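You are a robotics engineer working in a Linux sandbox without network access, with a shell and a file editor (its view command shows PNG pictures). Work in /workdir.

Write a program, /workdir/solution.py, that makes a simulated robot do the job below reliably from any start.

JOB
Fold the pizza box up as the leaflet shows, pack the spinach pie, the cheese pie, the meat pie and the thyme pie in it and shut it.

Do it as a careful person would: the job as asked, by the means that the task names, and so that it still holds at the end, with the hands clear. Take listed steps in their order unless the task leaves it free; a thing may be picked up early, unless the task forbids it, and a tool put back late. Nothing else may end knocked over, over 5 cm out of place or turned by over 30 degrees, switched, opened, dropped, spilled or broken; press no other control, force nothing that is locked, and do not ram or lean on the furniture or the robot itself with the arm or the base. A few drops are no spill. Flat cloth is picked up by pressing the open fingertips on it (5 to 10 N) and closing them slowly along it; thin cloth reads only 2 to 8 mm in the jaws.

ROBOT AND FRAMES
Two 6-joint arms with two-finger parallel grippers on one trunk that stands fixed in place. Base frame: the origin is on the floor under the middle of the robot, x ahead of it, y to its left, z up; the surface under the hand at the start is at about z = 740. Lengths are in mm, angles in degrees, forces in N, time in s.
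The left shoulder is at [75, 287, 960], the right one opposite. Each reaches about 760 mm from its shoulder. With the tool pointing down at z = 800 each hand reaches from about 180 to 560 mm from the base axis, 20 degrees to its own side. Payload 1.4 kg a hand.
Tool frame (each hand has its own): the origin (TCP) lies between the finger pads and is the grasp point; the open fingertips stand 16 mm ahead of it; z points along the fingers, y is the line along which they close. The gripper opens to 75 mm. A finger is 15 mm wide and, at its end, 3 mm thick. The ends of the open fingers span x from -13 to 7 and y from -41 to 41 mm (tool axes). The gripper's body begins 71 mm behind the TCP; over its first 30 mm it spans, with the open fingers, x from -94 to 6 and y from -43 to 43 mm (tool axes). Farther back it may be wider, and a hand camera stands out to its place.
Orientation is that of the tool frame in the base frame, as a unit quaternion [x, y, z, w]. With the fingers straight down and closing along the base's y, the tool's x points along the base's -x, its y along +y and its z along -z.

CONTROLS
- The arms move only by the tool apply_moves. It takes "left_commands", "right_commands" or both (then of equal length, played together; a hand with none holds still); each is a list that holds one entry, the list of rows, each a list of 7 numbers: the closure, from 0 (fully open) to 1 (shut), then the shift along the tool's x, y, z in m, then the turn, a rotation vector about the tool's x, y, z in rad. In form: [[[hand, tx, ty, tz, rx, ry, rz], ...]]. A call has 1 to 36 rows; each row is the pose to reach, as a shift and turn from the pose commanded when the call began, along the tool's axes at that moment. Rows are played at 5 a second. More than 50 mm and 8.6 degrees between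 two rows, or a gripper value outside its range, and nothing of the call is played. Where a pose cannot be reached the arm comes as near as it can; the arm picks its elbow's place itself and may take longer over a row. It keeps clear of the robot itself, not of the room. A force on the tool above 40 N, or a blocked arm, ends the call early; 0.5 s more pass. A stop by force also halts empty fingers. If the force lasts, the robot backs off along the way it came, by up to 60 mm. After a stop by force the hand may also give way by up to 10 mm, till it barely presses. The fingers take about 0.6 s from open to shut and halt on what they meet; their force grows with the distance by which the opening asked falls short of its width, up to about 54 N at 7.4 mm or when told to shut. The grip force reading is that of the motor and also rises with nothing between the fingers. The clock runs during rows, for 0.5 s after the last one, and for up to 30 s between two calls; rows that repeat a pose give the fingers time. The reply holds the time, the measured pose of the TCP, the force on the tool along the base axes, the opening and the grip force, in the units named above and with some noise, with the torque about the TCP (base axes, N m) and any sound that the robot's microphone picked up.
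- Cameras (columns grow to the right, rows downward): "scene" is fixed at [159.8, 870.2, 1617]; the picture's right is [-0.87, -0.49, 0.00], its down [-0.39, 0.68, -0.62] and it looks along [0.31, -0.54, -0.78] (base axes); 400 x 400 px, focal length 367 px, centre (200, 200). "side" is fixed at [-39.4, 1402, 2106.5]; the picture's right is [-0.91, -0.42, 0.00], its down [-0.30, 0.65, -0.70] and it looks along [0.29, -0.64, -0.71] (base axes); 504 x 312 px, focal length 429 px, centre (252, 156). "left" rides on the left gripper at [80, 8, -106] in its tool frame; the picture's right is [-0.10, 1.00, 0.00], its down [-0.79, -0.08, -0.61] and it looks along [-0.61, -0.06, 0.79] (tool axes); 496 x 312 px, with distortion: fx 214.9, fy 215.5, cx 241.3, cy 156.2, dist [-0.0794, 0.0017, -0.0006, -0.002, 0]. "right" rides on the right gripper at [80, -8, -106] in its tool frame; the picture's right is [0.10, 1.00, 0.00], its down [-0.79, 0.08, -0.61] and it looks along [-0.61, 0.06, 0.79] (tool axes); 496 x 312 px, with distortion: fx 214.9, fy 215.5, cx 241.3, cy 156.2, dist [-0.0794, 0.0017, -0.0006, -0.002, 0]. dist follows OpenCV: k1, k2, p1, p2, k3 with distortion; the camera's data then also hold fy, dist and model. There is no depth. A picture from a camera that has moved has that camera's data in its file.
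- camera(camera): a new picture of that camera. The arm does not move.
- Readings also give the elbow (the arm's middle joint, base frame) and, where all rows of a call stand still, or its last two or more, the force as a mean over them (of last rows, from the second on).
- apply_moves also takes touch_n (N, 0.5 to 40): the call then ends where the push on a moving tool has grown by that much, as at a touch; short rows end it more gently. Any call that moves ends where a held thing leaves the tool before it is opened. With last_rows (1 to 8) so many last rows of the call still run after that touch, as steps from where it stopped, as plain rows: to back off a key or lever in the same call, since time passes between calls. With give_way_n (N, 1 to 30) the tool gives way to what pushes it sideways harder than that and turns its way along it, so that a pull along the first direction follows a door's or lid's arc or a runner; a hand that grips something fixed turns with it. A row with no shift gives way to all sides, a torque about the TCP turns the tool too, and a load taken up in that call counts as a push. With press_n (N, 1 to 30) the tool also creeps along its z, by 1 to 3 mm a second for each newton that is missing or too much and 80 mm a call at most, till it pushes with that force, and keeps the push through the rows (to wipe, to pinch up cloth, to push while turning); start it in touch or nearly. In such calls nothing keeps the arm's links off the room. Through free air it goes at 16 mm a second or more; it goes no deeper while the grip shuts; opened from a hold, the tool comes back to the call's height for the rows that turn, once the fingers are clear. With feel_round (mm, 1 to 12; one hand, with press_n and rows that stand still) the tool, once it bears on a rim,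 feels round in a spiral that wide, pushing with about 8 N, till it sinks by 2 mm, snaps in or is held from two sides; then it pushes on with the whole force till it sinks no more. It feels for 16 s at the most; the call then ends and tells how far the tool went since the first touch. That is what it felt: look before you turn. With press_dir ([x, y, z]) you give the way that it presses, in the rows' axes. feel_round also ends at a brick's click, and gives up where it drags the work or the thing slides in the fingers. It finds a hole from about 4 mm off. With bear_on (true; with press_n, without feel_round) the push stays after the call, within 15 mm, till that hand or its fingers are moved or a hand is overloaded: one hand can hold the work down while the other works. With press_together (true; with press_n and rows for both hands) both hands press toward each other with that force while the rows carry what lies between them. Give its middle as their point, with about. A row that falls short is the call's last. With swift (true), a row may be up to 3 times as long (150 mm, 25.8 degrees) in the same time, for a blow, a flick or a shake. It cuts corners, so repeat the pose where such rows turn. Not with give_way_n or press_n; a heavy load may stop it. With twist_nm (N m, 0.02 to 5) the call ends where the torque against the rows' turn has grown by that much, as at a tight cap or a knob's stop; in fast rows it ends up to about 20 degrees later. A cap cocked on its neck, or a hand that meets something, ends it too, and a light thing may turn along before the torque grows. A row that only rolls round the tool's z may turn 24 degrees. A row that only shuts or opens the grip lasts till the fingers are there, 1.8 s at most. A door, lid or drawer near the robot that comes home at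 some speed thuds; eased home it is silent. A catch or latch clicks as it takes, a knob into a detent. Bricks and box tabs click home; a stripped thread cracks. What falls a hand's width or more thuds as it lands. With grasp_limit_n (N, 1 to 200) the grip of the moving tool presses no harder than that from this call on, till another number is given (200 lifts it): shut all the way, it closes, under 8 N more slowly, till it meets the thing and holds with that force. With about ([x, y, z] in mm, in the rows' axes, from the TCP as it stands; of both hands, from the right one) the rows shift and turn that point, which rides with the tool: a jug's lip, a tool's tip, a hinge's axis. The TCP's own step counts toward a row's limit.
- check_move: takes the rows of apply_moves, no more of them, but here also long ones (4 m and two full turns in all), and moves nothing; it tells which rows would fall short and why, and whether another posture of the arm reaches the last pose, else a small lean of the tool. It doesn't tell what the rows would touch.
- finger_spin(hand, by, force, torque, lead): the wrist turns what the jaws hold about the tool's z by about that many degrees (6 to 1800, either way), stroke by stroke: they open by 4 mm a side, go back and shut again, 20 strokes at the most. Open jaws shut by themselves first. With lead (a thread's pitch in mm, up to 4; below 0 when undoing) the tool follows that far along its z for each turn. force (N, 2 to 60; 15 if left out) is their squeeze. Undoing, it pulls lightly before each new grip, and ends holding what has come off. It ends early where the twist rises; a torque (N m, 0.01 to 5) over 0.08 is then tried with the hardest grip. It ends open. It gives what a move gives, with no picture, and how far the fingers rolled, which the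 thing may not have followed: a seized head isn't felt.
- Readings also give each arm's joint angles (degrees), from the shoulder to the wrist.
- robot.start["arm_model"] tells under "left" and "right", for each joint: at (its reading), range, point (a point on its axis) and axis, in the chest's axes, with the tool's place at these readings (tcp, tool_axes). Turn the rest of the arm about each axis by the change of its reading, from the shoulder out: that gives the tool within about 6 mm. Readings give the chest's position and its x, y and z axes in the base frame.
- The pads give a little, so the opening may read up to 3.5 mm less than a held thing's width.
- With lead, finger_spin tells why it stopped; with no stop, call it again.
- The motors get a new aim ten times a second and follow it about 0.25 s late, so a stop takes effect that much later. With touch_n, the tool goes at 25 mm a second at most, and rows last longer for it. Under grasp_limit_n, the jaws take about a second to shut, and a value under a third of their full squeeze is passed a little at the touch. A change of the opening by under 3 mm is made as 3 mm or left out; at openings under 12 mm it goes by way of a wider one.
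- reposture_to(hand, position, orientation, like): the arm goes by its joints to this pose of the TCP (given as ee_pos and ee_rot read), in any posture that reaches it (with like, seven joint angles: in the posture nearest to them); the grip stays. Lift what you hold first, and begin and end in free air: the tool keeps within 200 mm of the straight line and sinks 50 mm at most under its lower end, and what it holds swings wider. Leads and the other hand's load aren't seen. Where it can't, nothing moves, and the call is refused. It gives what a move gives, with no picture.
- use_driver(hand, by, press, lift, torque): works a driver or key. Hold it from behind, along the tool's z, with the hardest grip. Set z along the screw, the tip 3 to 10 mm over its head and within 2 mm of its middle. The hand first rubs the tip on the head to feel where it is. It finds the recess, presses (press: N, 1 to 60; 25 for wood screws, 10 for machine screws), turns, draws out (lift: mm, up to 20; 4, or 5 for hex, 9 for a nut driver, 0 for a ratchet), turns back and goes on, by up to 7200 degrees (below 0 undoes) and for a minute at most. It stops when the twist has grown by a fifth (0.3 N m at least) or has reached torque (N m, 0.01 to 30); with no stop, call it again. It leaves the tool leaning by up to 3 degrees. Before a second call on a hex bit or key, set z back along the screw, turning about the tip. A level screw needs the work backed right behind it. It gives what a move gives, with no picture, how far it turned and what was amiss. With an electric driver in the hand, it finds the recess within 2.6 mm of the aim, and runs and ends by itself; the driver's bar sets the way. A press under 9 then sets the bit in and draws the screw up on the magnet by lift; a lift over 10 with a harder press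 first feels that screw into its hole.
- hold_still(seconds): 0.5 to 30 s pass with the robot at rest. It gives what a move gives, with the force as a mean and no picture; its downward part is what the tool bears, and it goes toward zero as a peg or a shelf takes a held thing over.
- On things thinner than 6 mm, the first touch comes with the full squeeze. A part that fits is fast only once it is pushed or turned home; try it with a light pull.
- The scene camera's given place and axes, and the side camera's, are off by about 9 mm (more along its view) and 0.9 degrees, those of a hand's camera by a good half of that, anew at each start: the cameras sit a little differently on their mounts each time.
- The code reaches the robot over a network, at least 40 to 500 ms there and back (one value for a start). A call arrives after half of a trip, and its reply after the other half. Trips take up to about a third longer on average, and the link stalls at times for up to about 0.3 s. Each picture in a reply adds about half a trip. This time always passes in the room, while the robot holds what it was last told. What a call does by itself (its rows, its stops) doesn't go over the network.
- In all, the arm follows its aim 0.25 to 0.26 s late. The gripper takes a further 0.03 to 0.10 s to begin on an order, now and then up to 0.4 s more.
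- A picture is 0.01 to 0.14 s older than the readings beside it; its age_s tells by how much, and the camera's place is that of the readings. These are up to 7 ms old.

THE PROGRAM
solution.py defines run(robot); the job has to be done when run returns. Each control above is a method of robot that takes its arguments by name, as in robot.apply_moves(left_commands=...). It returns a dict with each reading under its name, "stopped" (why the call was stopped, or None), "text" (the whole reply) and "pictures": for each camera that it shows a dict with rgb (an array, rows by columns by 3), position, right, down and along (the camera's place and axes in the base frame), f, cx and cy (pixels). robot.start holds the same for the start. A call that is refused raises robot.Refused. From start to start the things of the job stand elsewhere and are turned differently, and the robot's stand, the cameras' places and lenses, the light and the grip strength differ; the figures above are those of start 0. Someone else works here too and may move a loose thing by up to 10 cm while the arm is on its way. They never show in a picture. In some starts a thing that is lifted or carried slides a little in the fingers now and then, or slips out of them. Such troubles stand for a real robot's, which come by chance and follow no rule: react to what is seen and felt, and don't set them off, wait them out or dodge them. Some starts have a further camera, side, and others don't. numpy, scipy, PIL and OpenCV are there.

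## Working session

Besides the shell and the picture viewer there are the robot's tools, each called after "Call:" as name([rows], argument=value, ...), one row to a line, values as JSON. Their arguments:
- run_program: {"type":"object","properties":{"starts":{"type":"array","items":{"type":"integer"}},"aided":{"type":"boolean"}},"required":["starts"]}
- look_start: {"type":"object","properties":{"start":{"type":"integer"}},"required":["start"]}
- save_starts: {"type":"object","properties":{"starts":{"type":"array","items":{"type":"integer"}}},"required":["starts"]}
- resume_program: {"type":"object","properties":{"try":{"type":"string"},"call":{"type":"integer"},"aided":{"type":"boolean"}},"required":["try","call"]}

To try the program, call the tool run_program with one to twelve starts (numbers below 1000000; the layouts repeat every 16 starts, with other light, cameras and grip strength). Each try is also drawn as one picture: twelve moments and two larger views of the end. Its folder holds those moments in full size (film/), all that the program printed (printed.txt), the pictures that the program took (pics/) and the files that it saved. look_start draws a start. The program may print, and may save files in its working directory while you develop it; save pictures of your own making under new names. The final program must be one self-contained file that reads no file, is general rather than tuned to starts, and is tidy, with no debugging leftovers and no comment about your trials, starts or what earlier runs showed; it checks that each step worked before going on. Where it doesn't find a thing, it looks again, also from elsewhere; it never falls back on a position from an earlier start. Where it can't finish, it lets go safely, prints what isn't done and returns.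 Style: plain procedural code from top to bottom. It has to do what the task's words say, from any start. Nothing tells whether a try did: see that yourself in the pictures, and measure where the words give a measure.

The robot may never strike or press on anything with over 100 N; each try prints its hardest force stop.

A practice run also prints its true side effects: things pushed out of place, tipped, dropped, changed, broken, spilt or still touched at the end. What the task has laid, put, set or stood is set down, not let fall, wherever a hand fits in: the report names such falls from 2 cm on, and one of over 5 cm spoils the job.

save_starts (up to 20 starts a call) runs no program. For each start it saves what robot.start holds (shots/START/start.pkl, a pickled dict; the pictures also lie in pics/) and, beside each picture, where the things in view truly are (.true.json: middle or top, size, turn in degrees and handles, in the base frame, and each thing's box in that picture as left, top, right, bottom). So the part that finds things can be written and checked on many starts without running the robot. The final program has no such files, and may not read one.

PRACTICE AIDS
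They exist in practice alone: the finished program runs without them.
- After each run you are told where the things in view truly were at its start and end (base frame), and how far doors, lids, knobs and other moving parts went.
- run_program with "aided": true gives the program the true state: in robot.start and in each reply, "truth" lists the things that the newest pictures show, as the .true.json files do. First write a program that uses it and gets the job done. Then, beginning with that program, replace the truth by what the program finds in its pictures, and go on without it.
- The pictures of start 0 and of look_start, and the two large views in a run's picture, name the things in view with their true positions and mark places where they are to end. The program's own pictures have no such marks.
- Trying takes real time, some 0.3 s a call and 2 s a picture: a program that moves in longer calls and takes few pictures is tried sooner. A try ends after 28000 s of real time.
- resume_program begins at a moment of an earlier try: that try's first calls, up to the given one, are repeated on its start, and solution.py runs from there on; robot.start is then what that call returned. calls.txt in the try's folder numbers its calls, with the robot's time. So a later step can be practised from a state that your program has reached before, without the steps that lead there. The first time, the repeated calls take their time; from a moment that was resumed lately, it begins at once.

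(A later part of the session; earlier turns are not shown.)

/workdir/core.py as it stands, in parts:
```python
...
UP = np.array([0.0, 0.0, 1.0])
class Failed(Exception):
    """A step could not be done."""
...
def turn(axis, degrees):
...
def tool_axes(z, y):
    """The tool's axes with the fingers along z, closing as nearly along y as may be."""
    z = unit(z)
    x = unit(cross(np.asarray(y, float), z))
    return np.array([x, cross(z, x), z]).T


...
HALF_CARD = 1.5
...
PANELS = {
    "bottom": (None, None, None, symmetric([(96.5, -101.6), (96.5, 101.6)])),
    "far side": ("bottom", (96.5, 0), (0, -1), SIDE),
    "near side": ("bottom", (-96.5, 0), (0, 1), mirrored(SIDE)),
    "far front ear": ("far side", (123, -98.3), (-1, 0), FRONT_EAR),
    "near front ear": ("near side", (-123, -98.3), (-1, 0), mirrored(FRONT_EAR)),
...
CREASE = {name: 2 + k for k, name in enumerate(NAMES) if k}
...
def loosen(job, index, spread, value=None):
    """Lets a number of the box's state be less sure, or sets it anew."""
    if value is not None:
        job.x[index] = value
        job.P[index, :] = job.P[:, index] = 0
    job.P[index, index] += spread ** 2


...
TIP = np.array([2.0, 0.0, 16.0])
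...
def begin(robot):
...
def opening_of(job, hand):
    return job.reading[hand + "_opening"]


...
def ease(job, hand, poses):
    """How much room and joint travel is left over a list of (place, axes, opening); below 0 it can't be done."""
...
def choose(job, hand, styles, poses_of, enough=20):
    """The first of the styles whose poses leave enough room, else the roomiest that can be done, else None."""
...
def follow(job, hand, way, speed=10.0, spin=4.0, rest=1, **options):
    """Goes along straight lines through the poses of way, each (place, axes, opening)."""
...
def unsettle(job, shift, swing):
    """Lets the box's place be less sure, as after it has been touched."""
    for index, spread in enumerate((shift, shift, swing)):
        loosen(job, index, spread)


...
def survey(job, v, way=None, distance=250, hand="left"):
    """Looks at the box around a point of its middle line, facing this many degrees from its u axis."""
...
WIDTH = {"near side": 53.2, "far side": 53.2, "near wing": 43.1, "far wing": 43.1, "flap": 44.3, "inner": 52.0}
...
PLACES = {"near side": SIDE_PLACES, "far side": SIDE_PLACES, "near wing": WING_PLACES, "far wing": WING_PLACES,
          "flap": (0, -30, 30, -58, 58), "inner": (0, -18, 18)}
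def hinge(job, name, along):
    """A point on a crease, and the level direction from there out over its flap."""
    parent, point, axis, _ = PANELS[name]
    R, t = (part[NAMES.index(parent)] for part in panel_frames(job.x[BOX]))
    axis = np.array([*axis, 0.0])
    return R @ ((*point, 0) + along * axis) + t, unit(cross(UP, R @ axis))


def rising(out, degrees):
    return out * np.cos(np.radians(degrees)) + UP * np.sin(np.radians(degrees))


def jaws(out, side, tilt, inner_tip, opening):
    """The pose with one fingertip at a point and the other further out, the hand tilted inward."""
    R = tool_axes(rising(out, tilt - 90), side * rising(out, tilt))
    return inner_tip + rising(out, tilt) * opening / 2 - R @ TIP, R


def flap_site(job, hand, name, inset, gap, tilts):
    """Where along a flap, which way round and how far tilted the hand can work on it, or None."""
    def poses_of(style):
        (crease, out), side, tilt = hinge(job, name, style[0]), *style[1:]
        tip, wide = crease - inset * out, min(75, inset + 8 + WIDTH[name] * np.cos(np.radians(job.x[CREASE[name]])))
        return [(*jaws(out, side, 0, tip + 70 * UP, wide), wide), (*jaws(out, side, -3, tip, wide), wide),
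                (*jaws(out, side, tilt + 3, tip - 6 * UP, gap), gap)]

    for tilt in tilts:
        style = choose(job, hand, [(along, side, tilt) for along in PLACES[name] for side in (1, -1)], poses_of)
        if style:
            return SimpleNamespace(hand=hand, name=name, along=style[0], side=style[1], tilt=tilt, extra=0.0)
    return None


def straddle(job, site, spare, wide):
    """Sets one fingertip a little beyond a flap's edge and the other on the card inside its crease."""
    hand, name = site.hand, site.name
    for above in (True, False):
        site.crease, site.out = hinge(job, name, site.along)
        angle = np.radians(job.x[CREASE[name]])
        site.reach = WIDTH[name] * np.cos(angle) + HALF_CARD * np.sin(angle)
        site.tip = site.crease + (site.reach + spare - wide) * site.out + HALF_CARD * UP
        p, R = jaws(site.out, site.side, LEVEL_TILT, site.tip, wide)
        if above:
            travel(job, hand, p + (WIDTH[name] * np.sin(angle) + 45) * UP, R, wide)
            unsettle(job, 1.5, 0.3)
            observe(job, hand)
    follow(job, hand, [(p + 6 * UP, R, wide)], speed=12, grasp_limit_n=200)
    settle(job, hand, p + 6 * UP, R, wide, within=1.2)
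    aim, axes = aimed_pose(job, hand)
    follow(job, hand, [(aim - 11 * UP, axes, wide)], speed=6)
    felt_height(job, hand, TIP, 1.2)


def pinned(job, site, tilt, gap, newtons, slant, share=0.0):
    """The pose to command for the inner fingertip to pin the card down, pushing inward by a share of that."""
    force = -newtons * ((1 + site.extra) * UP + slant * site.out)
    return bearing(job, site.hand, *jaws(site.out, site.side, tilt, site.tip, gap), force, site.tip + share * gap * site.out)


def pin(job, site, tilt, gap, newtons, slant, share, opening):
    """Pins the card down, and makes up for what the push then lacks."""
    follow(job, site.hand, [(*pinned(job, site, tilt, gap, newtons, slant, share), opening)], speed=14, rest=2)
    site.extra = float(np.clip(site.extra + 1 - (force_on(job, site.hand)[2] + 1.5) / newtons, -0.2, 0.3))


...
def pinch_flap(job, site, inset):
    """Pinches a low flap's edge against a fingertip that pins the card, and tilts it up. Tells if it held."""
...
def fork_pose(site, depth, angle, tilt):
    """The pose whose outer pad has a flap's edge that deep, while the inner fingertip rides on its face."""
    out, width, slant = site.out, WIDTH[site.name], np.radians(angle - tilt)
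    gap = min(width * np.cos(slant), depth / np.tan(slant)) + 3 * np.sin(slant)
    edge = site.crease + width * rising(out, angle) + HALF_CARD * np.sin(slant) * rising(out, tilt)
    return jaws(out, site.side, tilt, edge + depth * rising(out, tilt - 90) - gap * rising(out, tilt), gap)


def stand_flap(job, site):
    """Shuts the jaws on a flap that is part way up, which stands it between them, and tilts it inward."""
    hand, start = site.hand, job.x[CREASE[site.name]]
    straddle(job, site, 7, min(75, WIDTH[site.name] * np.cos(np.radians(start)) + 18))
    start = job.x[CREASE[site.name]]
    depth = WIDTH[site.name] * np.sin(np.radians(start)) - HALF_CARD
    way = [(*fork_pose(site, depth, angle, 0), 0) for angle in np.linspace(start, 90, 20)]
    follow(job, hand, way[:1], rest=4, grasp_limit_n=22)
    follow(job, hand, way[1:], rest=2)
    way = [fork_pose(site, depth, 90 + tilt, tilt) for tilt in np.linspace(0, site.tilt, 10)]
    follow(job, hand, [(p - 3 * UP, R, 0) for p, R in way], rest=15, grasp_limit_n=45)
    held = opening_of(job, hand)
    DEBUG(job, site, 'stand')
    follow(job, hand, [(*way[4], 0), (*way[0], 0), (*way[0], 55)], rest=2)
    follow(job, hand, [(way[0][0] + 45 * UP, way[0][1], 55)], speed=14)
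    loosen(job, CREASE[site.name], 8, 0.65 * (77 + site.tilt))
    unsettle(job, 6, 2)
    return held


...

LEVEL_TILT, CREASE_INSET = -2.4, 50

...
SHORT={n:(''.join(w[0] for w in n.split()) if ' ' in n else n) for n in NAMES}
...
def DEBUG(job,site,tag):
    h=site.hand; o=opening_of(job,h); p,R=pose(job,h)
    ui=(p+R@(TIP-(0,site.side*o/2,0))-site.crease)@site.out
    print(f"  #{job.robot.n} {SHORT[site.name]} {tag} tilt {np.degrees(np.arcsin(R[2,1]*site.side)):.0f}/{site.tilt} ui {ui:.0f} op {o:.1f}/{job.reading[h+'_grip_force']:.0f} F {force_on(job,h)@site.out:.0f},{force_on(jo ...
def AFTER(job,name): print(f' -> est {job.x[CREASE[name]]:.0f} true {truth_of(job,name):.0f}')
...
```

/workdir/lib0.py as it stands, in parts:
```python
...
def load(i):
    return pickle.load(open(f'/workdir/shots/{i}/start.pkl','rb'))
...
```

```bash
cd /workdir && cat src/80_dev.py e15.py mk.sh d.sh dry.py mv.py lib0.py
```

```text
# ---- development aids
import pickle, os
np.set_printoptions(precision=1,suppress=True,linewidth=220)
TRUE_NAME={'pizza box '+a:b for a,b in {'left side':'near side','right side':'far side','left front ear':'near front ear','right front ear':'far front ear','left back ear':'near back ear','right back ear':'far back ear','front wall':'front','wall top':'top','inner wall':'inner','back wall':'back','lid':'lid','left lid wing':'near wing','right lid wing':'far wing','lid flap':'flap'}.items()}
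SHORT={n:(''.join(w[0] for w in n.split()) if ' ' in n else n) for n in NAMES}
LOG=[]
def true_text(reply,skip0=True):
    T=reply.get('truth') or []
    return ' '.join(f"{SHORT[TRUE_NAME[t['name']]]}={t['now']:.1f}" for t in T if t['name'] in TRUE_NAME and (abs(t['now'])>0.6 or not skip0))+' |'+' '.join(f" {t['centre']} {t['yaw']} tilt {t['tilt']}" for t in T if t['name']=='pizza box')
class Spy:
    def __init__(s,robot): s.r=robot; s.start=robot.start; s.Refused=robot.Refused; s.n=0; s.last=robot.start; s.job=None; s.truth={}
    def __getattr__(s,name):
        def call(**kw):
            o=getattr(s.r,name)(**kw); s.n+=1
            if name=='camera':
                for t in o.get('truth') or []: s.truth[t['name']]=t
                LOG.append(dict(n=s.n,cam=kw['camera'],pic=o['pictures'][kw['camera']],read={k:v for k,v in s.last.items() if k not in('pictures','text')},truth=o.get('truth'),x=None if s.job is None else s.job.x.copy(),P=None if s.job is None else s.job.P.astype(np.float32)))
                s.cam=o
            elif 'left_ee_pos' in o:
                s.last=o
                extra=[l for l in o['text'].split('\n') if l.split(':')[0] not in o or 'sound' in l or 'heard' in l]
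                if o['stopped'] or extra: print('   #%d'%s.n,o['stopped'],extra)
            return o
        return call
def spy_begin(robot,state=None):
    spy=Spy(robot)
    if state is None: job=begin(spy)
    else:
        job=SimpleNamespace(**pickle.load(open(state,'rb'))); job.robot=spy; spy.n=job.n; spy.last=job.reading
    spy.job=job
    return job
def keep(job,tag=''):
    d={k:v for k,v in vars(job).items() if k!='robot'}; d['n']=job.robot.n; d['reading']={k:v for k,v in job.reading.items() if k!='pictures'}
    pickle.dump(d,open(f'state_{job.robot.n}.pkl','wb')); print('== kept',job.robot.n,tag)
def dump(): pickle.dump(LOG,open('log.pkl','wb'))
def to_box(job,p): return (p-[job.x[0],job.x[1],TABLE])@turn(UP,job.x[2])
def tell(job,hand,tag='',cam=None):
    p,R=pose(job,hand); a,Ra=aimed_pose(job,hand); o=job.reading; B=turn(UP,job.x[2])
    g=o[hand+'_opening']/2
    s=f"#{job.robot.n} {tag} tips {to_box(job,p+R@[2,-g,16])} {to_box(job,p+R@[2,g,16])} lag {(p-a)@B} {to_vector(R@Ra.T)@B} F {np.array(o.get(hand+'_mean force',o[hand+'_wrist_force']))@B} op {2*g} {o[hand+'_grip_force']}"
    if cam:
        look(job,cam); s+=' T: '+true_text(job.robot.cam)
    print(s)
def est(job): return str(job.x[:3])+' '+' '.join(f"{SHORT[n]}={job.x[i]:.0f}" for n,i in CREASE.items() if abs(job.x[i])>0.6)


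MOVES=[]
_play=play
def play(job,hand,steps,**o):
    s=_play(job,hand,steps,**o)
    MOVES.append(dict(x=job.x.copy(),n=job.robot.n,hand=hand,aim=steps[-1][0].copy(),q=job.q[hand].copy(),stop=s,read={k:v for k,v in job.reading.items() if k not in('pictures','text','truth')}))
    return s
def dump(): pickle.dump(LOG,open('log.pkl','wb')); pickle.dump(MOVES,open('moves.pkl','wb'))
def truth_of(job,name):
    for cam in('scene','left','right'):
        look(job,cam)
        for t in job.robot.cam.get('truth') or []:
            if TRUE_NAME.get(t['name'])==name: return t['now']
    return np.nan
def DEBUG(job,site,tag):
    h=site.hand; o=opening_of(job,h); p,R=pose(job,h)
    ui=(p+R@(TIP-(0,site.side*o/2,0))-site.crease)@site.out
    print(f"  #{job.robot.n} {SHORT[site.name]} {tag} tilt {np.degrees(np.arcsin(R[2,1]*site.side)):.0f}/{site.tilt} ui {ui:.0f} op {o:.1f}/{job.reading[h+'_grip_force']:.0f} F {force_on(job,h)@site.out:.0f},{force_on(job,h)[2]:.0f} x{site.extra:.2f} true {truth_of(job,site.name):.0f}",end='')
def AFTER(job,name): print(f' -> est {job.x[CREASE[name]]:.0f} true {truth_of(job,name):.0f}')
def all_truth(job,cams=('scene','left')):
    T={}
    for cam in cams:
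        look(job,cam)
        for t in job.robot.cam.get('truth') or []: T[t['name']]=t
    return true_text({'truth':list(T.values())})
def TELL(job,tag,hand=None):
    if hand: tell(job,hand,tag); print('     T:',all_truth(job,('scene',hand)))
    else: print(f'#{job.robot.n}',tag,'est',est(job),' T:',all_truth(job))
def dev_tray(job):
    look(job,'scene'); P=np.array([t['centre'] for n,t in {**{t['name']:t for t in job.robot.start.get('truth') or []},**job.robot.truth}.items() if n.endswith(' pie')])
    c=P.mean(0); z=(((P-c)[:,:2]@[1,1j])**4).sum(); job.tray=(np.r_[c[:2],TABLE],turn(UP,np.degrees(np.angle(-z))/4)); print('tray',len(P),c)
def run(robot):
    job=spy_begin(robot); h='left'
    try:
        v=make_view(job,'scene',robot.start['pictures']['scene'])
        job.x[:3]=find_blank(job,v)[0]; job.x,job.P,c=fit_views(job,[v])
        calibrate(job,h,[(0,60,330,0,0),(0,200,300,50,0),(0,-60,300,-60,0),(-40,30,260,-90,10),(-40,30,260,90,10)])
        dev_tray(job); x0=job.x[0]
        job.far_limit=placed(panel_frames(job.x[BOX]),EDGE_PANEL,EDGE_POINT)[:,0].max()+55
        order=['near side','far side']
        if x0<400: order.reverse()
        raise_flap(job,order[0],50); keep(job)
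        shift_box(job,(390,230,2),x0-85)
        for name in order[::-1]: raise_flap(job,name,78); keep(job)
        shift_box(job,(385,230,2),x0-85)
        survey(job,200,90)
        calibrate(job,'right',[(0,-120,330,0,0),(0,-150,280,-60,0),(0,-120,280,50,10),(0,-60,260,-50,20)])
        keep(job,'walls')
        hold=hold_box(job,'right',[(-62,-195)],(34,25),16); TELL(job,'hold','right')
        for name in('near back ear','far back ear','far front ear','near front ear'):
            if name=='near front ear':
                survey(job,100,0)
                let_go(job,'right',hold); hold=hold_box(job,'right',[(62,-195)],(34,25),16)
            fold_ear(job,name); observe(job,'left','scene'); TELL(job,name)
        let_go(job,'right',hold); view_from(job,'right',at(job,0,-330,0),330); keep(job,'ears')
        survey(job,-120,0)
        raise_flap(job,'inner',19); keep(job,'inner')
        shift_box(job,(385,120,6),x0-85)
        hold=hold_box(job,'left',[(0,55)],(0,10,20),22); TELL(job,'hold','left'); keep(job,'held')
        roll_front(job)
        let_go(job,'left',hold); survey(job,0,-90); TELL(job,'end'); keep(job,'front')
    except Failed as e: print("FAILED",e,[(f.name,f.lineno) for f in traceback.extract_tb(e.__traceback__)])
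    finally: dump()
import traceback,sys
#!/bin/bash
# usage: mk.sh main-file  -> solution.py with the dev aids
cd /workdir; cat src/[0-7]*.py src/80_dev.py "$1" > solution.py; cat src/[0-7]*.py src/80_dev.py > core.py
#!/bin/bash
# dry-run all layouts
cd /workdir; export OMP_NUM_THREADS=1 OPENBLAS_NUM_THREADS=1
(python3 dry.py 0 1 2 3 4 5 6 7 "$@" > /tmp/a.txt 2>&1 &  python3 dry.py 8 9 10 11 12 13 14 15 "$@" > /tmp/b.txt 2>&1; wait); cat /tmp/a.txt /tmp/b.txt | grep -v '^tray'
"""kinematic dry run of solution.py: checks reach and row sizes. usage: dry.py starts..."""
import sys,types,numpy as np,io,contextlib,pickle,traceback,time
import lib0
for st in [int(a) for a in sys.argv[1:] if a[0]!='-'] or [9]:
    ROOM=[0]; G={'ROOM':ROOM}; exec(compile(open('solution.py').read().replace('    return min(room)','    ROOM[0]=room; return min(room)'),'solution.py','exec'),G)
    rows=[0]
    def play(job,hand,steps,**o):
        p0,R0=G['forward'](job.arm[hand],job.aim[hand])[:2]
        for q,g in steps:
            p,R=G['forward'](job.arm[hand],q)[:2]
            assert np.linalg.norm(p-p0)<50 and np.linalg.norm(G['to_vector'](R@R0.T))<8.6,'row too long'
            p0,R0=p,R
        rows[0]+=len(steps)+3
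        job.q[hand]=q.copy(); job.aim[hand]=q.copy(); job.grip[hand]=g; job.reading[hand+'_opening']=48 if g<=0 and 'pinch_flap' in [f.name for f in traceback.extract_stack()] else max(g,2.5); job.reading[hand+'_wrist_force']=[0,0,19]; job.told[hand]=(p,R)
    G['play']=play; G['DRY']=True
    _fv=G['fit_views']; G['fit_views']=lambda j,v,**k:_fv(j,v,**k) if v and v[0] else (j.x,j.P,np.ones((15,2))*20)
    G['look']=lambda *a:[None]; G['learn_mount']=lambda *a:False
    for n in('DEBUG','TELL','AFTER','tell','keep','dump','felt_height'): G[n]=lambda *a,**k:None
    G['truth_of']=lambda *a:20
    if '-vv' in sys.argv: G['TELL']=lambda job,tag,hand=None:print('  ',tag,job.x[:3])
    if '-w' in sys.argv:
        _ch=G['choose']
        def why(job,hand,poses):
            q=G['MID_JOINTS']*1.0; fr=G['panel_frames'](job.x[:17]); out=[]
            for p,R,o in poses:
                q2,miss=G['inverse'](job.arm[hand],job.x[G['PART'][hand]],p,R,q)
                if miss>1: return out+['unreachable %.0f q %s'%(miss,np.round(q2))]
                q=q2; lim=job.arm[hand].range; tl=np.minimum(q-lim[:,0],lim[:,1]-q)
                c=G['clearance'](job,hand,q,o,fr); r=ROOM[0]
                out.append('j%d:%.0f el%.0f c%d:%.0f'%(tl.argmin(),tl.min(),q[2],np.argmin(r),c))
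            return out
        def choose(job,hand,styles,poses_of,enough=20):
            s=_ch(job,hand,styles,poses_of,enough)
            if s is None:
                print(' no style at',job.x[:3])
                for st in list(styles)[:12]: print('  ',st,why(job,hand,poses_of(st)))
            return s
        G['choose']=choose
    class R:
        start=lib0.load(st); Refused=Exception
        start['truth']=list(lib0.truth(st).values())
        hold_still=staticmethod(lambda **k:R.start); check_move=staticmethod(lambda **k:{'text':''})
    out=io.StringIO(); t=time.time()
    try:
        with contextlib.redirect_stdout(out): G['run'](R)
        print(st,'dry ok, seconds',rows[0]/5,'cpu %.0f'%(time.time()-t))
    except Exception as e:
        tb=traceback.extract_tb(e.__traceback__); print(st,'FAILED',repr(e),[(f.name,f.lineno) for f in tb[1:]])
    if '-v' in sys.argv or '-vv' in sys.argv: print(out.getvalue(),end='')
"""mv.py run first last state: prints moves"""
import sys,glob
from core import *
r=sys.argv[1].split(':'); d=glob.glob('runs/%03d_*%s'%(int(r[0]),'start'+r[1] if len(r)>1 else ''))[0]; a,b=int(sys.argv[2]),int(sys.argv[3])
L=pickle.load(open(d+'/log.pkl','rb')); job=SimpleNamespace(**pickle.load(open(glob.glob('runs/*/state_*.pkl')[0] if not glob.glob(d+'/state*') else glob.glob(d+'/state*')[0],'rb')))
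job.robot=SimpleNamespace(n=0)
for m in pickle.load(open(d+'/moves.pkl','rb')):
    if a<=m['n']<=b:
        later=[l for l in L if l['n']>m['n']]
        if 'x' in m: job.x=m['x']
        elif later: job.x=later[0]['x']
        h=m['hand']; job.q[h]=m['q']; job.aim[h]=m['aim']; job.reading=m['read']; job.robot.n=m['n']; tell(job,h,h[0]+' '+str(m['stop'] or ''))
import numpy as np, pickle, json, glob
from scipy.spatial.transform import Rotation as Rot
def load(i):
    return pickle.load(open(f'/workdir/shots/{i}/start.pkl','rb'))
def truth(i):
    th={}
    for f in glob.glob(f'/workdir/shots/{i}/pics/*.true.json'):
        for t in json.load(open(f))['things']: th[t['name']]=t
    return th
def ray(p,u,v):
    return p['along']+p['right']*(u-p['cx'])/p['f']+p['down']*(v-p['cy'])/p['f']
def hit(p,u,v,z):
    d=ray(p,u,v); return p['position']+d*(z-p['position'][2])/d[2]
import cv2
def proj(p,X):
    X=np.asarray(X,float); d=X-p['position']; z=d@p['along']; x=d@p['right']/z; y=d@p['down']/z
    if 'dist' in p:
        k1,k2,p1,p2,k3=p['dist']; r2=np.minimum(x*x+y*y,4); f=1+k1*r2+k2*r2*r2+k3*r2**3
        x,y=x*f+2*p1*x*y+p2*(r2+2*x*x), y*f+p1*(r2+2*y*y)+2*p2*x*y
    return np.stack([p['cx']+p['f']*x,p['cy']+p.get('fy',p['f'])*y],-1),z
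def rect(p,c,yaw,u0,u1,v0,v1,s,z=743):
    U,V=np.meshgrid(np.arange(u0,u1,1/s),np.arange(v0,v1,1/s),indexing='ij')
    a=np.radians(yaw); X=np.stack([c[0]+U*np.cos(a)-V*np.sin(a),c[1]+U*np.sin(a)+V*np.cos(a),0*U+z],-1)
    uv,zz=proj(p,X); uv[zz<10]=-10
    return cv2.remap(p['rgb'],uv[...,0].astype(np.float32),uv[...,1].astype(np.float32),cv2.INTER_CUBIC)
def save(n,im): cv2.imwrite('/workdir/v/'+n+'.png',np.ascontiguousarray(im[...,::-1]))
def mosaic(ims,nc):
    ims=list(ims)
    while len(ims)%nc: ims.append(np.zeros_like(ims[0]))
    return np.vstack([np.hstack(ims[i:i+nc]) for i in range(0,len(ims),nc)])
def log(run): return pickle.load(open(glob.glob(f'/workdir/runs/{run:03d}_*/log.pkl')[0],'rb'))
def logs(run,start): return pickle.load(open(f'/workdir/runs/{run:03d}_start{start}/log.pkl','rb'))
def boxpose(i):
    th=truth(i); from boxm import PANELS
    loc={'pizza box':(0,0),'pizza box inner wall':(0,-187.6),'pizza box wall top':(0,-158.2),'pizza box front wall':(0,-128.3),'pizza box left side':(-123.1,0),'pizza box right side':(123.1,0),'pizza box back wall':(0,128.1),'pizza box left front ear':(-123,-127.6),'pizza box right front ear':(123,-127.6),'pizza box left back ear':(-123,127.5),'pizza box right back ear':(123,127.5)}
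    A=np.array([loc[n] for n in loc if n in th]);B=np.array([th[n]['centre'][:2] for n in loc if n in th])
    a=(A-A.mean(0))@[1,1j];b=(B-B.mean(0))@[1,1j];z=(b*a.conj()).sum();z/=abs(z)
    c=B.mean(0)@[1,1j]-z*(A.mean(0)@[1,1j])
    return dict(x=c.real,y=c.imag,yaw=np.degrees(np.angle(z)))
```

```bash
cd /workdir && ls runs | tail -12; for d in runs/026_*; do echo == $d; cut -c1-220 $d/printed.txt | head -50; done
```

```text
022_start15
022_start7
023_start10
024_start10
024_start7
025_start10
025_start15
026_start10
026_start15
027_start10
027_start13
027_start9
== runs/026_start10
  #40 ns pinch tilt 38/38 ui -0 op 49.2/16 F -4,17 x0.22 true 40 -> est 16 true 18
  #71 ns pinch tilt 46/45 ui 5 op 36.4/16 F -7,16 x0.15 true 74 -> est 34 true 39
  #98 ns stand tilt 29/30 ui -15 op 2.0/57 F 1,0 x0.00 true 117 -> est 59 true 66
  #125 ns crease 150 last 25.7 inset 45 tilt 35/32 ui -35 op 24.0/1 F 3,15 x0.02 true 133 -> est 93 true 78
== kept 137 
  #158 fs pinch tilt 17/17 ui -5 op 49.6/17 F 2,24 x-0.00 true 22 -> est 6 true 7
  #189 fs pinch tilt 45/45 ui 1 op 48.4/16 F -4,13 x-0.04 true 55 -> est 23 true 25
  #218 fs stand tilt 30/30 ui -16 op 2.0/58 F -1,4 x0.00 true 119 -> est 70 true 67
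  #243 fs crease 150 last 28.4 inset 50 tilt 33/32 ui -48 op 27.4/3 F 1,21 x-0.06 true 137 -> est 83 true 80
  #272 fs crease 150 last 28.7 inset 50 tilt 33/32 ui -49 op 28.0/3 F 2,22 x-0.04 true 136 -> est 83 true 81
  #301 fs crease 150 last 28.6 inset 50 tilt 33/32 ui -50 op 27.8/3 F 1,22 x-0.03 true 138 -> est 85 true 82
  #328 fs crease 150 last 28.7 inset 50 tilt 33/32 ui -49 op 27.4/3 F 2,21 x-0.05 true 138 -> est 85 true 82
== kept 340 
  #359 nw pinch tilt 38/38 ui -2 op 41.6/17 F -4,18 x0.13 true 41 -> est 14 true 19
  #390 nw pinch tilt 37/38 ui -2 op 38.8/16 F -4,17 x0.11 true 61 -> est 26 true 32
  #419 nw stand tilt 29/30 ui -15 op 2.0/58 F 2,1 x0.00 true 118 -> est 58 true 66
  #444 nw crease 150 last 27.6 inset 48 tilt 34/32 ui -39 op 25.8/0 F 2,15 x0.02 true 139 -> est 93 true 82
== kept 456 
  #475 fw pinch tilt 19/17 ui -9 op 41.6/17 F 1,22 x-0.06 true 24 -> est 11 true 10
  #508 fw pinch tilt 45/45 ui -5 op 40.2/16 F -7,15 x-0.03 true 60 -> est 33 true 30
  #537 fw stand tilt 30/30 ui -11 op 2.0/58 F -1,4 x0.00 true 120 -> est 69 true 68
   #562 stopped in row 36 (left hand): the arm was blocked (hand on something outside); the commanded pose is now the measured one []
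  #562 fw crease 150 last 28.9 inset 51 tilt 38/32 ui -34 op 27.2/1 F 3,17 x-0.06 true 100 -> est 80 true 77
   #589 stopped in row 36 (left hand): the arm was blocked (hand on something outside); the commanded pose is now the measured one []
  #589 fw crease 150 last 28.7 inset 50 tilt 36/32 ui -36 op 26.8/0 F 6,12 x-0.17 true 105 -> est 81 true 80
   #616 stopped in row 36 (left hand): the arm was blocked (hand on something outside); the commanded pose is now the measured one []
  #616 fw crease 150 last 28.9 inset 51 tilt 36/32 ui -38 op 27.4/1 F 6,11 x-0.16 true 105 -> est 83 true 82
   #643 stopped in row 36 (left hand): the arm was blocked (hand on something outside); the commanded pose is now the measured one []
  #643 fw crease 150 last 28.9 inset 51 tilt 35/32 ui -40 op 27.8/0 F 5,12 x-0.20 true 106 -> est 85 true 83
== kept 655 
  #676 flap pinch tilt 19/17 ui -2 op 41.6/16 F 5,21 x-0.03 true 24 -> est 8 true 10
  #709 flap pinch tilt 29/30 ui -1 op 40.8/17 F 0,21 x-0.08 true 44 -> est 17 true 20
  #742 flap pinch tilt 29/30 ui -1 op 38.0/16 F -0,20 x-0.08 true 57 -> est 25 true 29
  #771 flap stand tilt 30/30 ui -12 op 2.0/58 F 1,2 x0.00 true 120 -> est 67 true 68
  #798 flap crease 150 last 29.1 inset 51 tilt 30/32 ui -51 op 27.2/0 F 7,20 x-0.15 true 148 -> est 87 true 87
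== kept 810 
== runs/026_start15
   #38 stopped in row 10 (left hand): the force on the tool passed its limit at 40 N (the readings are from after the stop); the commanded pose is now the measured one []
  #38 ns pinch tilt 21/38 ui 2 op 49.0/0 F -1,1 x0.10 true 5 -> est 3 true 5
  #71 ns pinch tilt 38/38 ui 1 op 49.0/16 F -4,15 x0.02 true 46 -> est 25 true 22
   #98 stopped in row 5 (left hand): the held thing left the tool; the commanded pose is now the measured one []
  #100 ns stand tilt 28/30 ui -25 op 2.2/54 F -0,3 x0.00 true 117 -> est 69 true 66
  #127 ns crease 150 last 28.6 inset 50 tilt 35/32 ui -42 op 27.4/1 F 2,15 x-0.03 true 134 -> est 82 true 78
  #156 ns crease 150 last 28.7 inset 50 tilt 34/32 ui -43 op 27.7/3 F 2,17 x0.07 true 136 -> est 84 true 81
  #185 ns crease 150 last 28.8 inset 50 tilt 34/32 ui -44 op 28.4/4 F 2,16 x0.01 true 136 -> est 84 true 81
  #214 ns crease 150 last 28.7 inset 50 tilt 34/32 ui -43 op 27.7/4 F 1,16 x-0.01 true 136 -> est 84 true 81
== kept 226 
far side no site -0.23474655257017266
== kept 226 
  #247 nw pinch tilt 20/17 ui -1 op 41.8/16 F 1,22 x0.10 true 24 -> est 13 true 11
  #278 nw pinch tilt 30/30 ui -2 op 40.7/16 F -3,20 x0.12 true 45 -> est 22 true 21
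  #305 nw stand tilt 29/30 ui -17 op 2.2/54 F 1,1 x0.00 true 119 -> est 69 true 67
near wing no site 68.81477127018572
== kept 315 
far wing no site 0.25393099224302196
== kept 315 
  #334 flap pinch tilt 18/17 ui -10 op 47.9/10 F 4,23 x0.04 true 25 -> est 9 true 10
  #367 flap pinch tilt 44/45 ui -0 op 40.3/16 F -4,16 x0.05 true 58 -> est 27 true 30
  #396 flap stand tilt 30/30 ui -11 op 2.2/54 F 1,1 x0.00 true 120 -> est 66 true 67
  #423 flap crease 150 last 29.0 inset 51 tilt 29/32 ui -53 op 26.6/0 F 4,23 x0.03 true 151 -> est 90 true 88
== kept 435 
```

```bash
cd /workdir && for d in runs/027_*; do echo == $d; cut -c1-220 $d/printed.txt | head -50; done; cat e14.py
```

```text
== runs/027_start10
tray 4 [ 628.  -112.   753.2]
  #39 ns pinch tilt 44/45 ui -2 op 49.2/17 F -3,16 x0.14 true 47 -> est 20 true 23
  #66 ns stand tilt 29/30 ui -21 op 2.0/58 F 1,1 x0.00 true 118 -> est 65 true 67
== kept 76 
#95 shift ('near side', 40, 1) goal [390. 230.   2.] est [391.5 228.9   1.4] ns=66  T: ns=66.6 fs=1.1 | [392.0, 224.0, 741.0] 1.0 tilt 0
  #118 fs pinch tilt 45/45 ui 1 op 46.8/16 F -3,14 x0.02 true 47 -> est 21 true 22
  #147 fs stand tilt 30/30 ui -17 op 1.8/58 F -1,4 x0.00 true 120 -> est 69 true 67
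  #174 fs crease 138 last 36.5 inset 52 tilt 27/27 ui -49 op 35.0/1 F 5,13 x-0.13 true 119 -> est 72 true 70
   #203 stopped in row 36 (left hand): the arm was blocked (hand on something outside); the commanded pose is now the measured one []
  #203 fs crease 153 last 26.6 inset 51 tilt 32/27 ui -28 op 25.6/1 F 5,12 x-0.13 true 95 -> est 74 true 71
   #232 stopped in row 36 (left hand): the arm was blocked (hand on something outside); the commanded pose is now the measured one []
  #232 fs crease 164 last 17.7 inset 50 tilt 28/27 ui -43 op 16.0/2 F 6,12 x-0.16 true 100 -> est 89 true 71
== kept 244 
FAILED left hand would fall short: row 3, 4, 5, 6 (row 3: the arm would meet the robot's body; short by 8.0 mm and 2.0 degrees; no clear posture reaches the last pose from here; it does with the tool turned by [0.0, 15.0
== runs/027_start13
tray 4 [ 428.  -300.8  753.2]
  #39 ns pinch tilt 37/38 ui -2 op 49.2/16 F -3,19 x0.17 true 40 -> est 13 true 18
  #70 ns pinch tilt 37/38 ui 1 op 46.2/16 F -3,19 x0.17 true 60 -> est 22 true 31
  #97 ns stand tilt 29/30 ui -21 op 2.1/53 F 2,1 x0.00 true 116 -> est 66 true 66
== kept 107 
#128 shift ('near side', 40, 1) goal [426. 230.   2.] est [428.3 231.3   1. ] ns=67  T: ns=65.8 fs=1.1 | [440.0, 226.0, 741.0] 1.0 tilt 0
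  #153 fs pinch tilt 44/45 ui -2 op 48.6/16 F -3,15 x0.08 true 48 -> est 22 true 22
  #184 fs stand tilt 30/30 ui -18 op 2.1/53 F -1,4 x0.00 true 119 -> est 68 true 67
   #211 stopped in row 4 (left hand): the force on the tool passed its limit at 40 N (the readings are from after the stop); the commanded pose is now the measured one []
  #211 fs crease 138 last 36.6 inset 53 tilt 29/27 ui -39 op 61.2/1 F 1,1 x-0.04 true 76 -> est 69 true 66
   #240 stopped in row 36 (left hand): the arm was blocked (hand on something outside); the commanded pose is now the measured one []
  #240 fs crease 159 last 24.2 inset 54 tilt 29/27 ui -42 op 22.5/0 F 6,13 x-0.11 true 19 -> est 76 true 19
   #269 stopped in row 36 (left hand): the arm was blocked (hand on something outside); the commanded pose is now the measured one []
  #269 fs crease 164 last 19.8 inset 55 tilt 30/27 ui -41 op 19.2/0 F 5,12 x-0.12 true 18 -> est 55 true 18
   #298 stopped in row 36 (left hand): the arm was blocked (hand on something outside); the commanded pose is now the measured one []
  #298 fs crease 164 last 15.5 inset 44 tilt 29/27 ui -32 op 13.2/0 F 5,13 x-0.16 true 18 -> est 60 true 18
   #327 stopped in row 36 (left hand): the arm was blocked (hand on something outside); the commanded pose is now the measured one []
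  #327 fs crease 164 last 17.2 inset 48 tilt 30/27 ui -35 op 16.5/0 F 5,12 x-0.14 true 17 -> est 60 true 17
   #356 stopped in row 36 (left hand): the arm was blocked (hand on something outside); the commanded pose is now the measured one []
  #356 fs crease 164 last 16.5 inset 47 tilt 30/27 ui -34 op 14.7/0 F 4,12 x-0.19 true 17 -> est 61 true 17
   #385 stopped in row 36 (left hand): the arm was blocked (hand on something outside); the commanded pose is now the measured one []
  #385 fs crease 164 last 17.5 inset 49 tilt 29/27 ui -38 op 17.1/0 F 5,12 x-0.20 true 17 -> est 61 true 17
   #414 stopped in row 36 (left hand): the arm was blocked (hand on something outside); the commanded pose is now the measured one []
  #414 fs crease 164 last 17.4 inset 49 tilt 29/27 ui -37 op 16.8/0 F 5,12 x-0.19 true 17 -> est 60 true 17
FAILED the far side does not stay up [('run', 1257), ('raise_flap', 965)]
== runs/027_start9
tray 4 [ 485.5 -241.5  753.2]
  #41 fs pinch tilt 44/45 ui -0 op 46.9/16 F -2,12 x-0.02 true 48 -> est 25 true 23
  #70 fs stand tilt 29/30 ui -17 op 0.0/0 F 1,-0 x0.00 true 25 -> est 31 true 25
  #95 fs stand tilt 30/30 ui -15 op 2.1/60 F -1,3 x0.00 true 119 -> est 66 true 67
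== kept 105 
#124 shift ('far side', 40, 1) goal [390. 230.   2.] est [388.8 227.6   2.1] fs=67  T: fs=67.0 ns=0.9 | [375.0, 236.0, 741.0] 2.0 tilt 0
  #149 ns pinch tilt 44/45 ui -0 op 49.2/17 F -4,15 x0.11 true 48 -> est 26 true 23
   #168 stopped in row 3 (left hand): the force on the tool passed its limit at 40 N (the readings are from after the stop); the commanded pose is now the measured one []
  #174 ns stand tilt 28/30 ui -26 op 2.1/60 F -1,3 x0.00 true 118 -> est 68 true 66
  #201 ns crease 138 last 35.9 inset 52 tilt 27/27 ui -47 op 34.8/2 F 4,16 x-0.02 true 123 -> est 74 true 72
  #228 ns crease 150 last 29.4 inset 52 tilt 28/27 ui -45 op 28.1/2 F 4,15 x0.02 true 134 -> est 81 true 78
== kept 240 
  #259 fs crease 138 last 34.6 inset 50 tilt 27/27 ui -46 op 32.6/0 F 5,13 x-0.14 true 116 -> est 67 true 67
   #288 stopped in row 36 (left hand): the arm was blocked (hand on something outside); the commanded pose is now the measured one []
  #288 fs crease 161 last 20.9 inset 51 tilt 32/27 ui -27 op 19.5/1 F 5,11 x-0.13 true 110 -> est 79 true 78
== kept 300 
== kept 318 walls
#326 hold tips [ -46.  -204.7    4.1] [ -75.6 -184.3    4.1] lag [28.7 41.5 39.7] [ 9.  -6.2  0.2] F [-1.4 -2.7 15.9] op 36.0 0.0
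     T: fbe=-1.3 nw=0.7 fw=0.9 | [355.0, 237.0, 742.0] -1.0 tilt 0
FAILED the near back ear is out of reach [('run', 1267), ('fold_ear', 1086)]
def after(job,name):
    survey(job,0 if 'side' in name else 270); print(f' -> est {job.x[CREASE[name]]:.0f} true {truth_of(job,name):.0f}')
def run(robot):
    job=spy_begin(robot); h='left'
    try:
        v=make_view(job,'scene',robot.start['pictures']['scene'])
        job.x[:3]=find_blank(job,v)[0]; job.x,job.P,c=fit_views(job,[v])
        calibrate(job,h,[(0,60,330,0,0),(0,200,300,50,0),(0,-60,300,-60,0),(-40,30,260,-90,10),(-40,30,260,90,10)])
        for k,name in enumerate(('near side','far side','near wing','far wing','flap')):
          try:
            for i in range(7):
                a=job.x[CREASE[name]]; w=WIDTH[name]
                if a<3 and (i>0 or (k+int(job.x[0]/10))%2):
                    site=flap_site(job,h,name,20,70,(17,)); step=lambda:pinch_flap(job,site,24)
                elif a<19: site=flap_site(job,h,name,2,w,(45,38,30)); step=lambda:pinch_flap(job,site,2)
                elif a<55: site=flap_site(job,h,name,12,20,(30,24)); step=lambda:stand_flap(job,site)
                elif a<85: site=flap_site(job,h,name,52,30,(32,26)); step=lambda:crease_flap(job,site,150)
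                else: break
                if not site: print(name,'no site',a); break
                step(); after(job,name)
          except Failed as e: print(name,e)
          keep(job)
    finally: dump()
```

```bash
cd /workdir && python3 - <<'E'
import re
s=open('src/50_steps.py').read()
a=s.index('def flap_site'); b=s.index('def straddle')
s=s[:a]+'''def flap_site(job, name, tilts, last_pose):
    """Where along a flap, which way round and how far tilted the left hand can work on it, or None."""
    def site_of(style):
        crease, out = hinge(job, name, style[0])
        return SimpleNamespace(hand="left", name=name, along=style[0], side=style[1], tilt=style[2],
                               crease=crease, out=out, extra=0.0)

    def poses_of(style):
        site = site_of(style)
        tip, wide, last = last_pose(site)
        return [(*jaws(site.out, site.side, 0, tip + 70 * UP, wide), wide),
                (*jaws(site.out, site.side, -3, tip, wide), wide), last]

    for tilt in tilts:
        style = choose(job, "left", [(along, side, tilt) for along in PLACES[name] for side in (1, -1)], poses_of)
        if style:
            return site_of(style)
    return None


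def pinning_site(job, name, tilts, inset, gap):
    def last_pose(site):
        tip = site.crease - inset * site.out
        wide = min(75, inset + 8 + WIDTH[name] * np.cos(np.radians(job.x[CREASE[name]])))
        return tip, wide, (*jaws(site.out, site.side, site.tilt + 3, tip - 6 * UP, gap), gap)

    return flap_site(job, name, tilts, last_pose)


def clamping_site(job, name, tilts):
    def last_pose(site):
        wide = WIDTH[name] * np.cos(np.radians(job.x[CREASE[name]])) + 18
        return site.crease - 12 * site.out, wide, (*fork_pose(site, grip_depth(job, name), 92 + site.tilt, 2 + site.tilt), 3)

    return flap_site(job, name, tilts, last_pose)


'''+s[b:]
a=s.index('def stand_flap'); b=s.index('LEVEL_TILT, CREASE_INSET')
s=s[:a]+'''def grip_depth(job, name):
    return min(22, WIDTH[name] * np.sin(np.radians(job.x[CREASE[name]])) - HALF_CARD)


def stand_flap(job, site):
    """Shuts the jaws on a flap that is part way up, which stands it between them, and tilts it inward."""
    hand = site.hand
    straddle(job, site, 7, min(75, WIDTH[site.name] * np.cos(np.radians(job.x[CREASE[site.name]])) + 18))
    start, depth = job.x[CREASE[site.name]], grip_depth(job, site.name)
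    way = [(*fork_pose(site, depth, angle, 0), 0) for angle in np.linspace(start, 90, 20)]
    if start > 30:
        follow(job, hand, [(*way[0][:2], job.grip[hand])], rest=0)
    follow(job, hand, way[:1], rest=4, grasp_limit_n=22)
    follow(job, hand, way[1:], rest=2)
    held = 0.8 < opening_of(job, hand) < 9
    way = [fork_pose(site, depth, 90 + tilt, tilt) for tilt in np.arange(site.tilt, -1, -3.0)[::-1]]
    if held:
        follow(job, hand, [(p - 3 * UP, R, 0) for p, R in way], speed=14, rest=18, grasp_limit_n=50)
        DEBUG(job, site, 'stand')
        follow(job, hand, [(p, R, 0) for p, R in way[::-2]], speed=25, spin=6.5, rest=0)
    follow(job, hand, [(*way[0], 55)], rest=3)
    follow(job, hand, [(way[0][0] + 45 * UP, way[0][1], 55)], speed=14)
    loosen(job, CREASE[site.name], 8, max(start, rest_angle(87 + site.tilt)) if held else start)
    unsettle(job, 6, 2)


def rest_angle(bend):
    return 0.64 * (bend - 11)


def crease_flap(job, site, bend):
    """Pins the card well inside a standing flap, and presses the flap down over it with the other finger."""
    hand, tilt = site.hand, site.tilt
    straddle(job, site, 5, 75)
    pin(job, site, 0, 75, 17, 0.15, 0, 75)
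    follow(job, hand, [(*pinned(job, site, step, 75, 17, 0.15), 75) for step in np.linspace(0, tilt, 11)], speed=30, spin=6)
    inset = (site.crease - site.tip) @ site.out
    radius, way = inset * np.sin(np.radians(tilt)) + 2.5, []
    for gap in np.arange(inset * np.cos(np.radians(tilt)), 73, 3.2)[::-1]:
        way.append((*pinned(job, site, tilt, gap, 17, 0.15, 0.2), gap))
    follow(job, hand, way, speed=30, spin=6)
    DEBUG(job, site, 'crease1 inset %.0f' % inset)
    gap, way = way[-1][2] - 3.2, []
    for angle in np.linspace(96 + tilt, bend, 10):
        outer = site.crease + radius * rising(site.out, angle) + HALF_CARD * rising(site.out, angle - 90)
        lean = np.degrees(np.arcsin((outer[2] - site.crease[2] - 3) / gap))
        site.tip = outer - gap * rising(site.out, lean) - HALF_CARD * UP
        way.append((*pinned(job, site, lean, gap, np.interp(angle, (128, 145), (17, 22)), 0.25, 0.7), gap))
    follow(job, hand, way, speed=30, spin=6, rest=18)
    DEBUG(job, site, 'crease %.0f lean %.0f' % (bend, lean))
    site.tip = site.crease - inset * site.out + HALF_CARD * UP
    follow(job, hand, [(*pinned(job, site, lean, 75, 12, 0.1), 75), (*pinned(job, site, 0, 75, 8, 0), 75)], speed=14, rest=2)
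    follow(job, hand, [(*jaws(site.out, site.side, 0, site.tip + rise * UP, 75), 75) for rise in (6, 75)], speed=14, spin=6)
    loosen(job, CREASE[site.name], 8, max(job.x[CREASE[site.name]], rest_angle(bend - 4)))
    unsettle(job, 6, 2)


def raise_flap(job, name, least):
    """Works a flap up, stage by stage, till it stays at the least angle or more."""
    middle, bend = PANELS[name][1][1] * 0.8, 11 + (least + 4) / 0.64
    for attempt in range(10):
        angle = job.x[CREASE[name]]
        if angle >= least:
            return
        tilts = [tilt for tilt in (62, 57, 52, 45, 38, 30, 22, 12) if angle + 5 < rest_angle(87 + tilt) and tilt < bend - 83]
        if angle < 19:
            deep = angle < 3.5 and attempt > 0
            site = pinning_site(job, name, *(((17,), 20, 70) if deep else ((45, 38, 30, 22), 2, WIDTH[name])))
            site and pinch_flap(job, site, 24 if deep else 2)
        elif site := clamping_site(job, name, tilts):
            stand_flap(job, site)
        elif site := pinning_site(job, name, (32, 27), 68 - WIDTH[name] * np.cos(np.radians(angle)), 40):
            crease_flap(job, site, bend)
            bend = min(bend + 4, 165)
        if not site:
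            raise Failed("the %s is out of reach" % name)
        survey(job, middle)
        AFTER(job, name)
    raise Failed("the %s does not stay up" % name)


'''+s[b:].replace('LEVEL_TILT, CREASE_INSET = -2.4, 50','LEVEL_TILT = -2.4')
open('src/50_steps.py','w').write(s)
E
./mk.sh e15.py; cat > t.py <<'E'
from core import *
import lib0
class R: start=lib0.load(9)
job=begin(R); job.q['right']=np.array([-30,20,80,70,90,0.]);
for y in (120,230):
  for x in (360,390,420,450,480):
    out=[]
    for name,pre in (('far side',{'near side':67}),('near side',{'far side':85}),('far wing',{'near side':90,'far side':90}),('near wing',{'far wing':90}),('flap',{})):
        job.x[:17]=0; job.x[:3]=x,y,2
        for k,v in pre.items(): job.x[CREASE[k]]=v
        job.x[CREASE[name]]=23
        s=clamping_site(job,name,(62,57,52,45,38,30,22,12))
        job.x[CREASE[name]]=67
        d=pinning_site(job,name,(32,27),50,40)
        out.append('%s B%s D%s'%(SHORT[name],s and (s.tilt,s.along,s.side),d and (d.tilt,d.along,d.side)))
    print(x,y,' | '.join(out))
E
python3 t.py
```

```text
360 120 fs B(62, 30, 1) D(32, 0, 1) | ns B(45, 84, 1) D(32, 0, -1) | fw B(57, -40, -1) D(32, 0, 1) | nw B(45, -40, -1) D(32, 0, 1) | flap B(62, -58, 1) D(32, 0, 1)
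390 120 fs B(62, -30, 1) D(32, 0, 1) | ns B(38, 84, 1) D(32, 60, -1) | fw B(62, -40, -1) D(32, 0, 1) | nw B(45, -40, -1) D(32, 0, 1) | flap B(62, -58, 1) D(32, 0, 1)
420 120 fs B(62, -30, -1) D(32, 0, 1) | ns B(38, 84, 1) D(32, 84, 1) | fw B(62, -40, -1) D(32, 0, 1) | nw B(38, -40, -1) D(32, -40, -1) | flap B(62, -58, 1) D(32, 0, 1)
450 120 fs B(62, -84, -1) D(32, -60, 1) | ns B(30, 84, 1) D(32, 84, 1) | fw B(62, 0, 1) D(32, 0, 1) | nw B(30, -40, -1) D(32, -40, -1) | flap B(62, -58, 1) D(32, 0, 1)
480 120 fs BNone D(32, -84, -1) | ns B(30, 84, 1) D(27, 84, 1) | fw BNone D(32, 0, 1) | nw B(30, -40, -1) D(27, -40, -1) | flap B(62, -58, 1) D(32, 0, 1)
360 230 fs B(62, 84, 1) D(32, 0, 1) | ns B(45, -30, 1) D(32, 0, 1) | fw B(62, -40, -1) D(32, 0, -1) | nw B(38, -40, 1) D(32, 0, 1) | flap B(62, 0, 1) D(32, 0, 1)
390 230 fs B(62, 84, 1) D(32, 0, 1) | ns B(38, 30, 1) D(32, 0, 1) | fw B(62, 0, -1) D(32, 0, -1) | nw B(38, -40, 1) D(32, -40, 1) | flap B(62, 58, 1) D(32, 0, 1)
420 230 fs B(62, 84, -1) D(32, 0, 1) | ns B(38, 30, 1) D(32, 30, 1) | fw B(62, 0, 1) D(32, 0, -1) | nw B(38, -40, -1) D(32, -40, -1) | flap B(62, 30, 1) D(32, 0, 1)
450 230 fs B(62, -30, -1) D(32, 0, 1) | ns B(30, 30, 1) D(32, 30, 1) | fw B(62, 0, 1) D(32, 40, 1) | nw B(30, -40, -1) D(32, -40, -1) | flap B(62, 0, 1) D(32, 0, 1)
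480 230 fs BNone D(32, -30, -1) | ns B(30, 30, 1) D(27, 30, 1) | fw BNone D(32, 40, 1) | nw B(30, -40, -1) D(27, -40, -1) | flap B(62, -30, 1) D(32, -30, 1)
```

```bash
cd /workdir && cat > t.py <<'E'
from core import *
import lib0
class R: start=lib0.load(9)
job=begin(R); job.q['right']=np.array([-30,20,80,70,90,0.]);
print(job.arm['left'].range.tolist())
def best(name):
    for tilt in (62,57,52,47,42,37):
        for swing in (0,15,-15,30,-30,40,-40):
            for along in PLACES[name]:
                for side in (1,-1):
                    crease,out=hinge(job,name,along); poses=[]
                    for ang in (92+tilt,120,75):
                        d=rising(out,ang); n=rising(out,ang-90)
                        Rm=turn(n,swing)@tool_axes(-d,side*n); poses.append((crease+(WIDTH[name]-20)*d-Rm@TIP,Rm,3))
                    if ease(job,'left',poses)>0: return tilt,swing,along,side
for y in (0,60,120,230,300):
  for x in (360,390,420,450):
    out=[]
    for name,pre in (('near side',{'far side':85}),('near wing',{'far wing':90,'flap':90,'near side':90,'far side':90})):
        job.x[:17]=0; job.x[:3]=x,y,2
        for k,v in pre.items(): job.x[CREASE[k]]=v
        job.x[CREASE[name]]=67
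        out.append('%s %s'%(SHORT[name],best(name)))
    print(x,y,' | '.join(out))
E
python3 t.py
```

```text
[[-148.0, 173.0], [-88.0, 118.0], [2.0, 175.0], [-88.0, 88.0], [2.0, 178.0], [-118.0, 118.0]]
360 0 ns (57, 40, 0, -1) | nw (52, 0, 0, 1)
390 0 ns (57, 40, 0, -1) | nw (47, 0, 0, 1)
420 0 ns (52, 40, 0, -1) | nw (42, 0, 0, 1)
450 0 ns (47, 40, 0, -1) | nw (37, 0, 0, 1)
360 60 ns (57, 40, 0, -1) | nw (52, 0, 0, -1)
390 60 ns (57, 40, -30, -1) | nw (47, -15, 0, -1)
420 60 ns (52, 40, -30, -1) | nw (42, 0, -40, 1)
450 60 ns (47, 40, -30, -1) | nw (37, 0, 0, -1)
360 120 ns (57, 40, 0, -1) | nw (52, -15, 0, -1)
390 120 ns (57, 40, -84, -1) | nw (47, -15, 0, -1)
420 120 ns (52, 40, -84, -1) | nw (42, -15, 0, -1)
450 120 ns (42, 30, 0, 1) | nw (37, 0, -40, -1)
360 230 ns (57, 40, -84, -1) | nw (52, -15, -40, -1)
390 230 ns (52, 40, -84, -1) | nw (52, -40, 0, 1)
420 230 ns (47, 40, -84, -1) | nw (47, -40, 0, 1)
450 230 ns (42, 30, -30, 1) | nw (42, -40, 0, 1)
360 300 ns (52, 15, -60, 1) | nw (52, -30, 0, 1)
390 300 ns (47, 15, -60, 1) | nw (52, -40, 0, 1)
420 300 ns (42, 15, -60, 1) | nw (52, -40, 40, 1)
450 300 ns (37, 15, -60, 1) | nw (42, -40, 0, 1)
```

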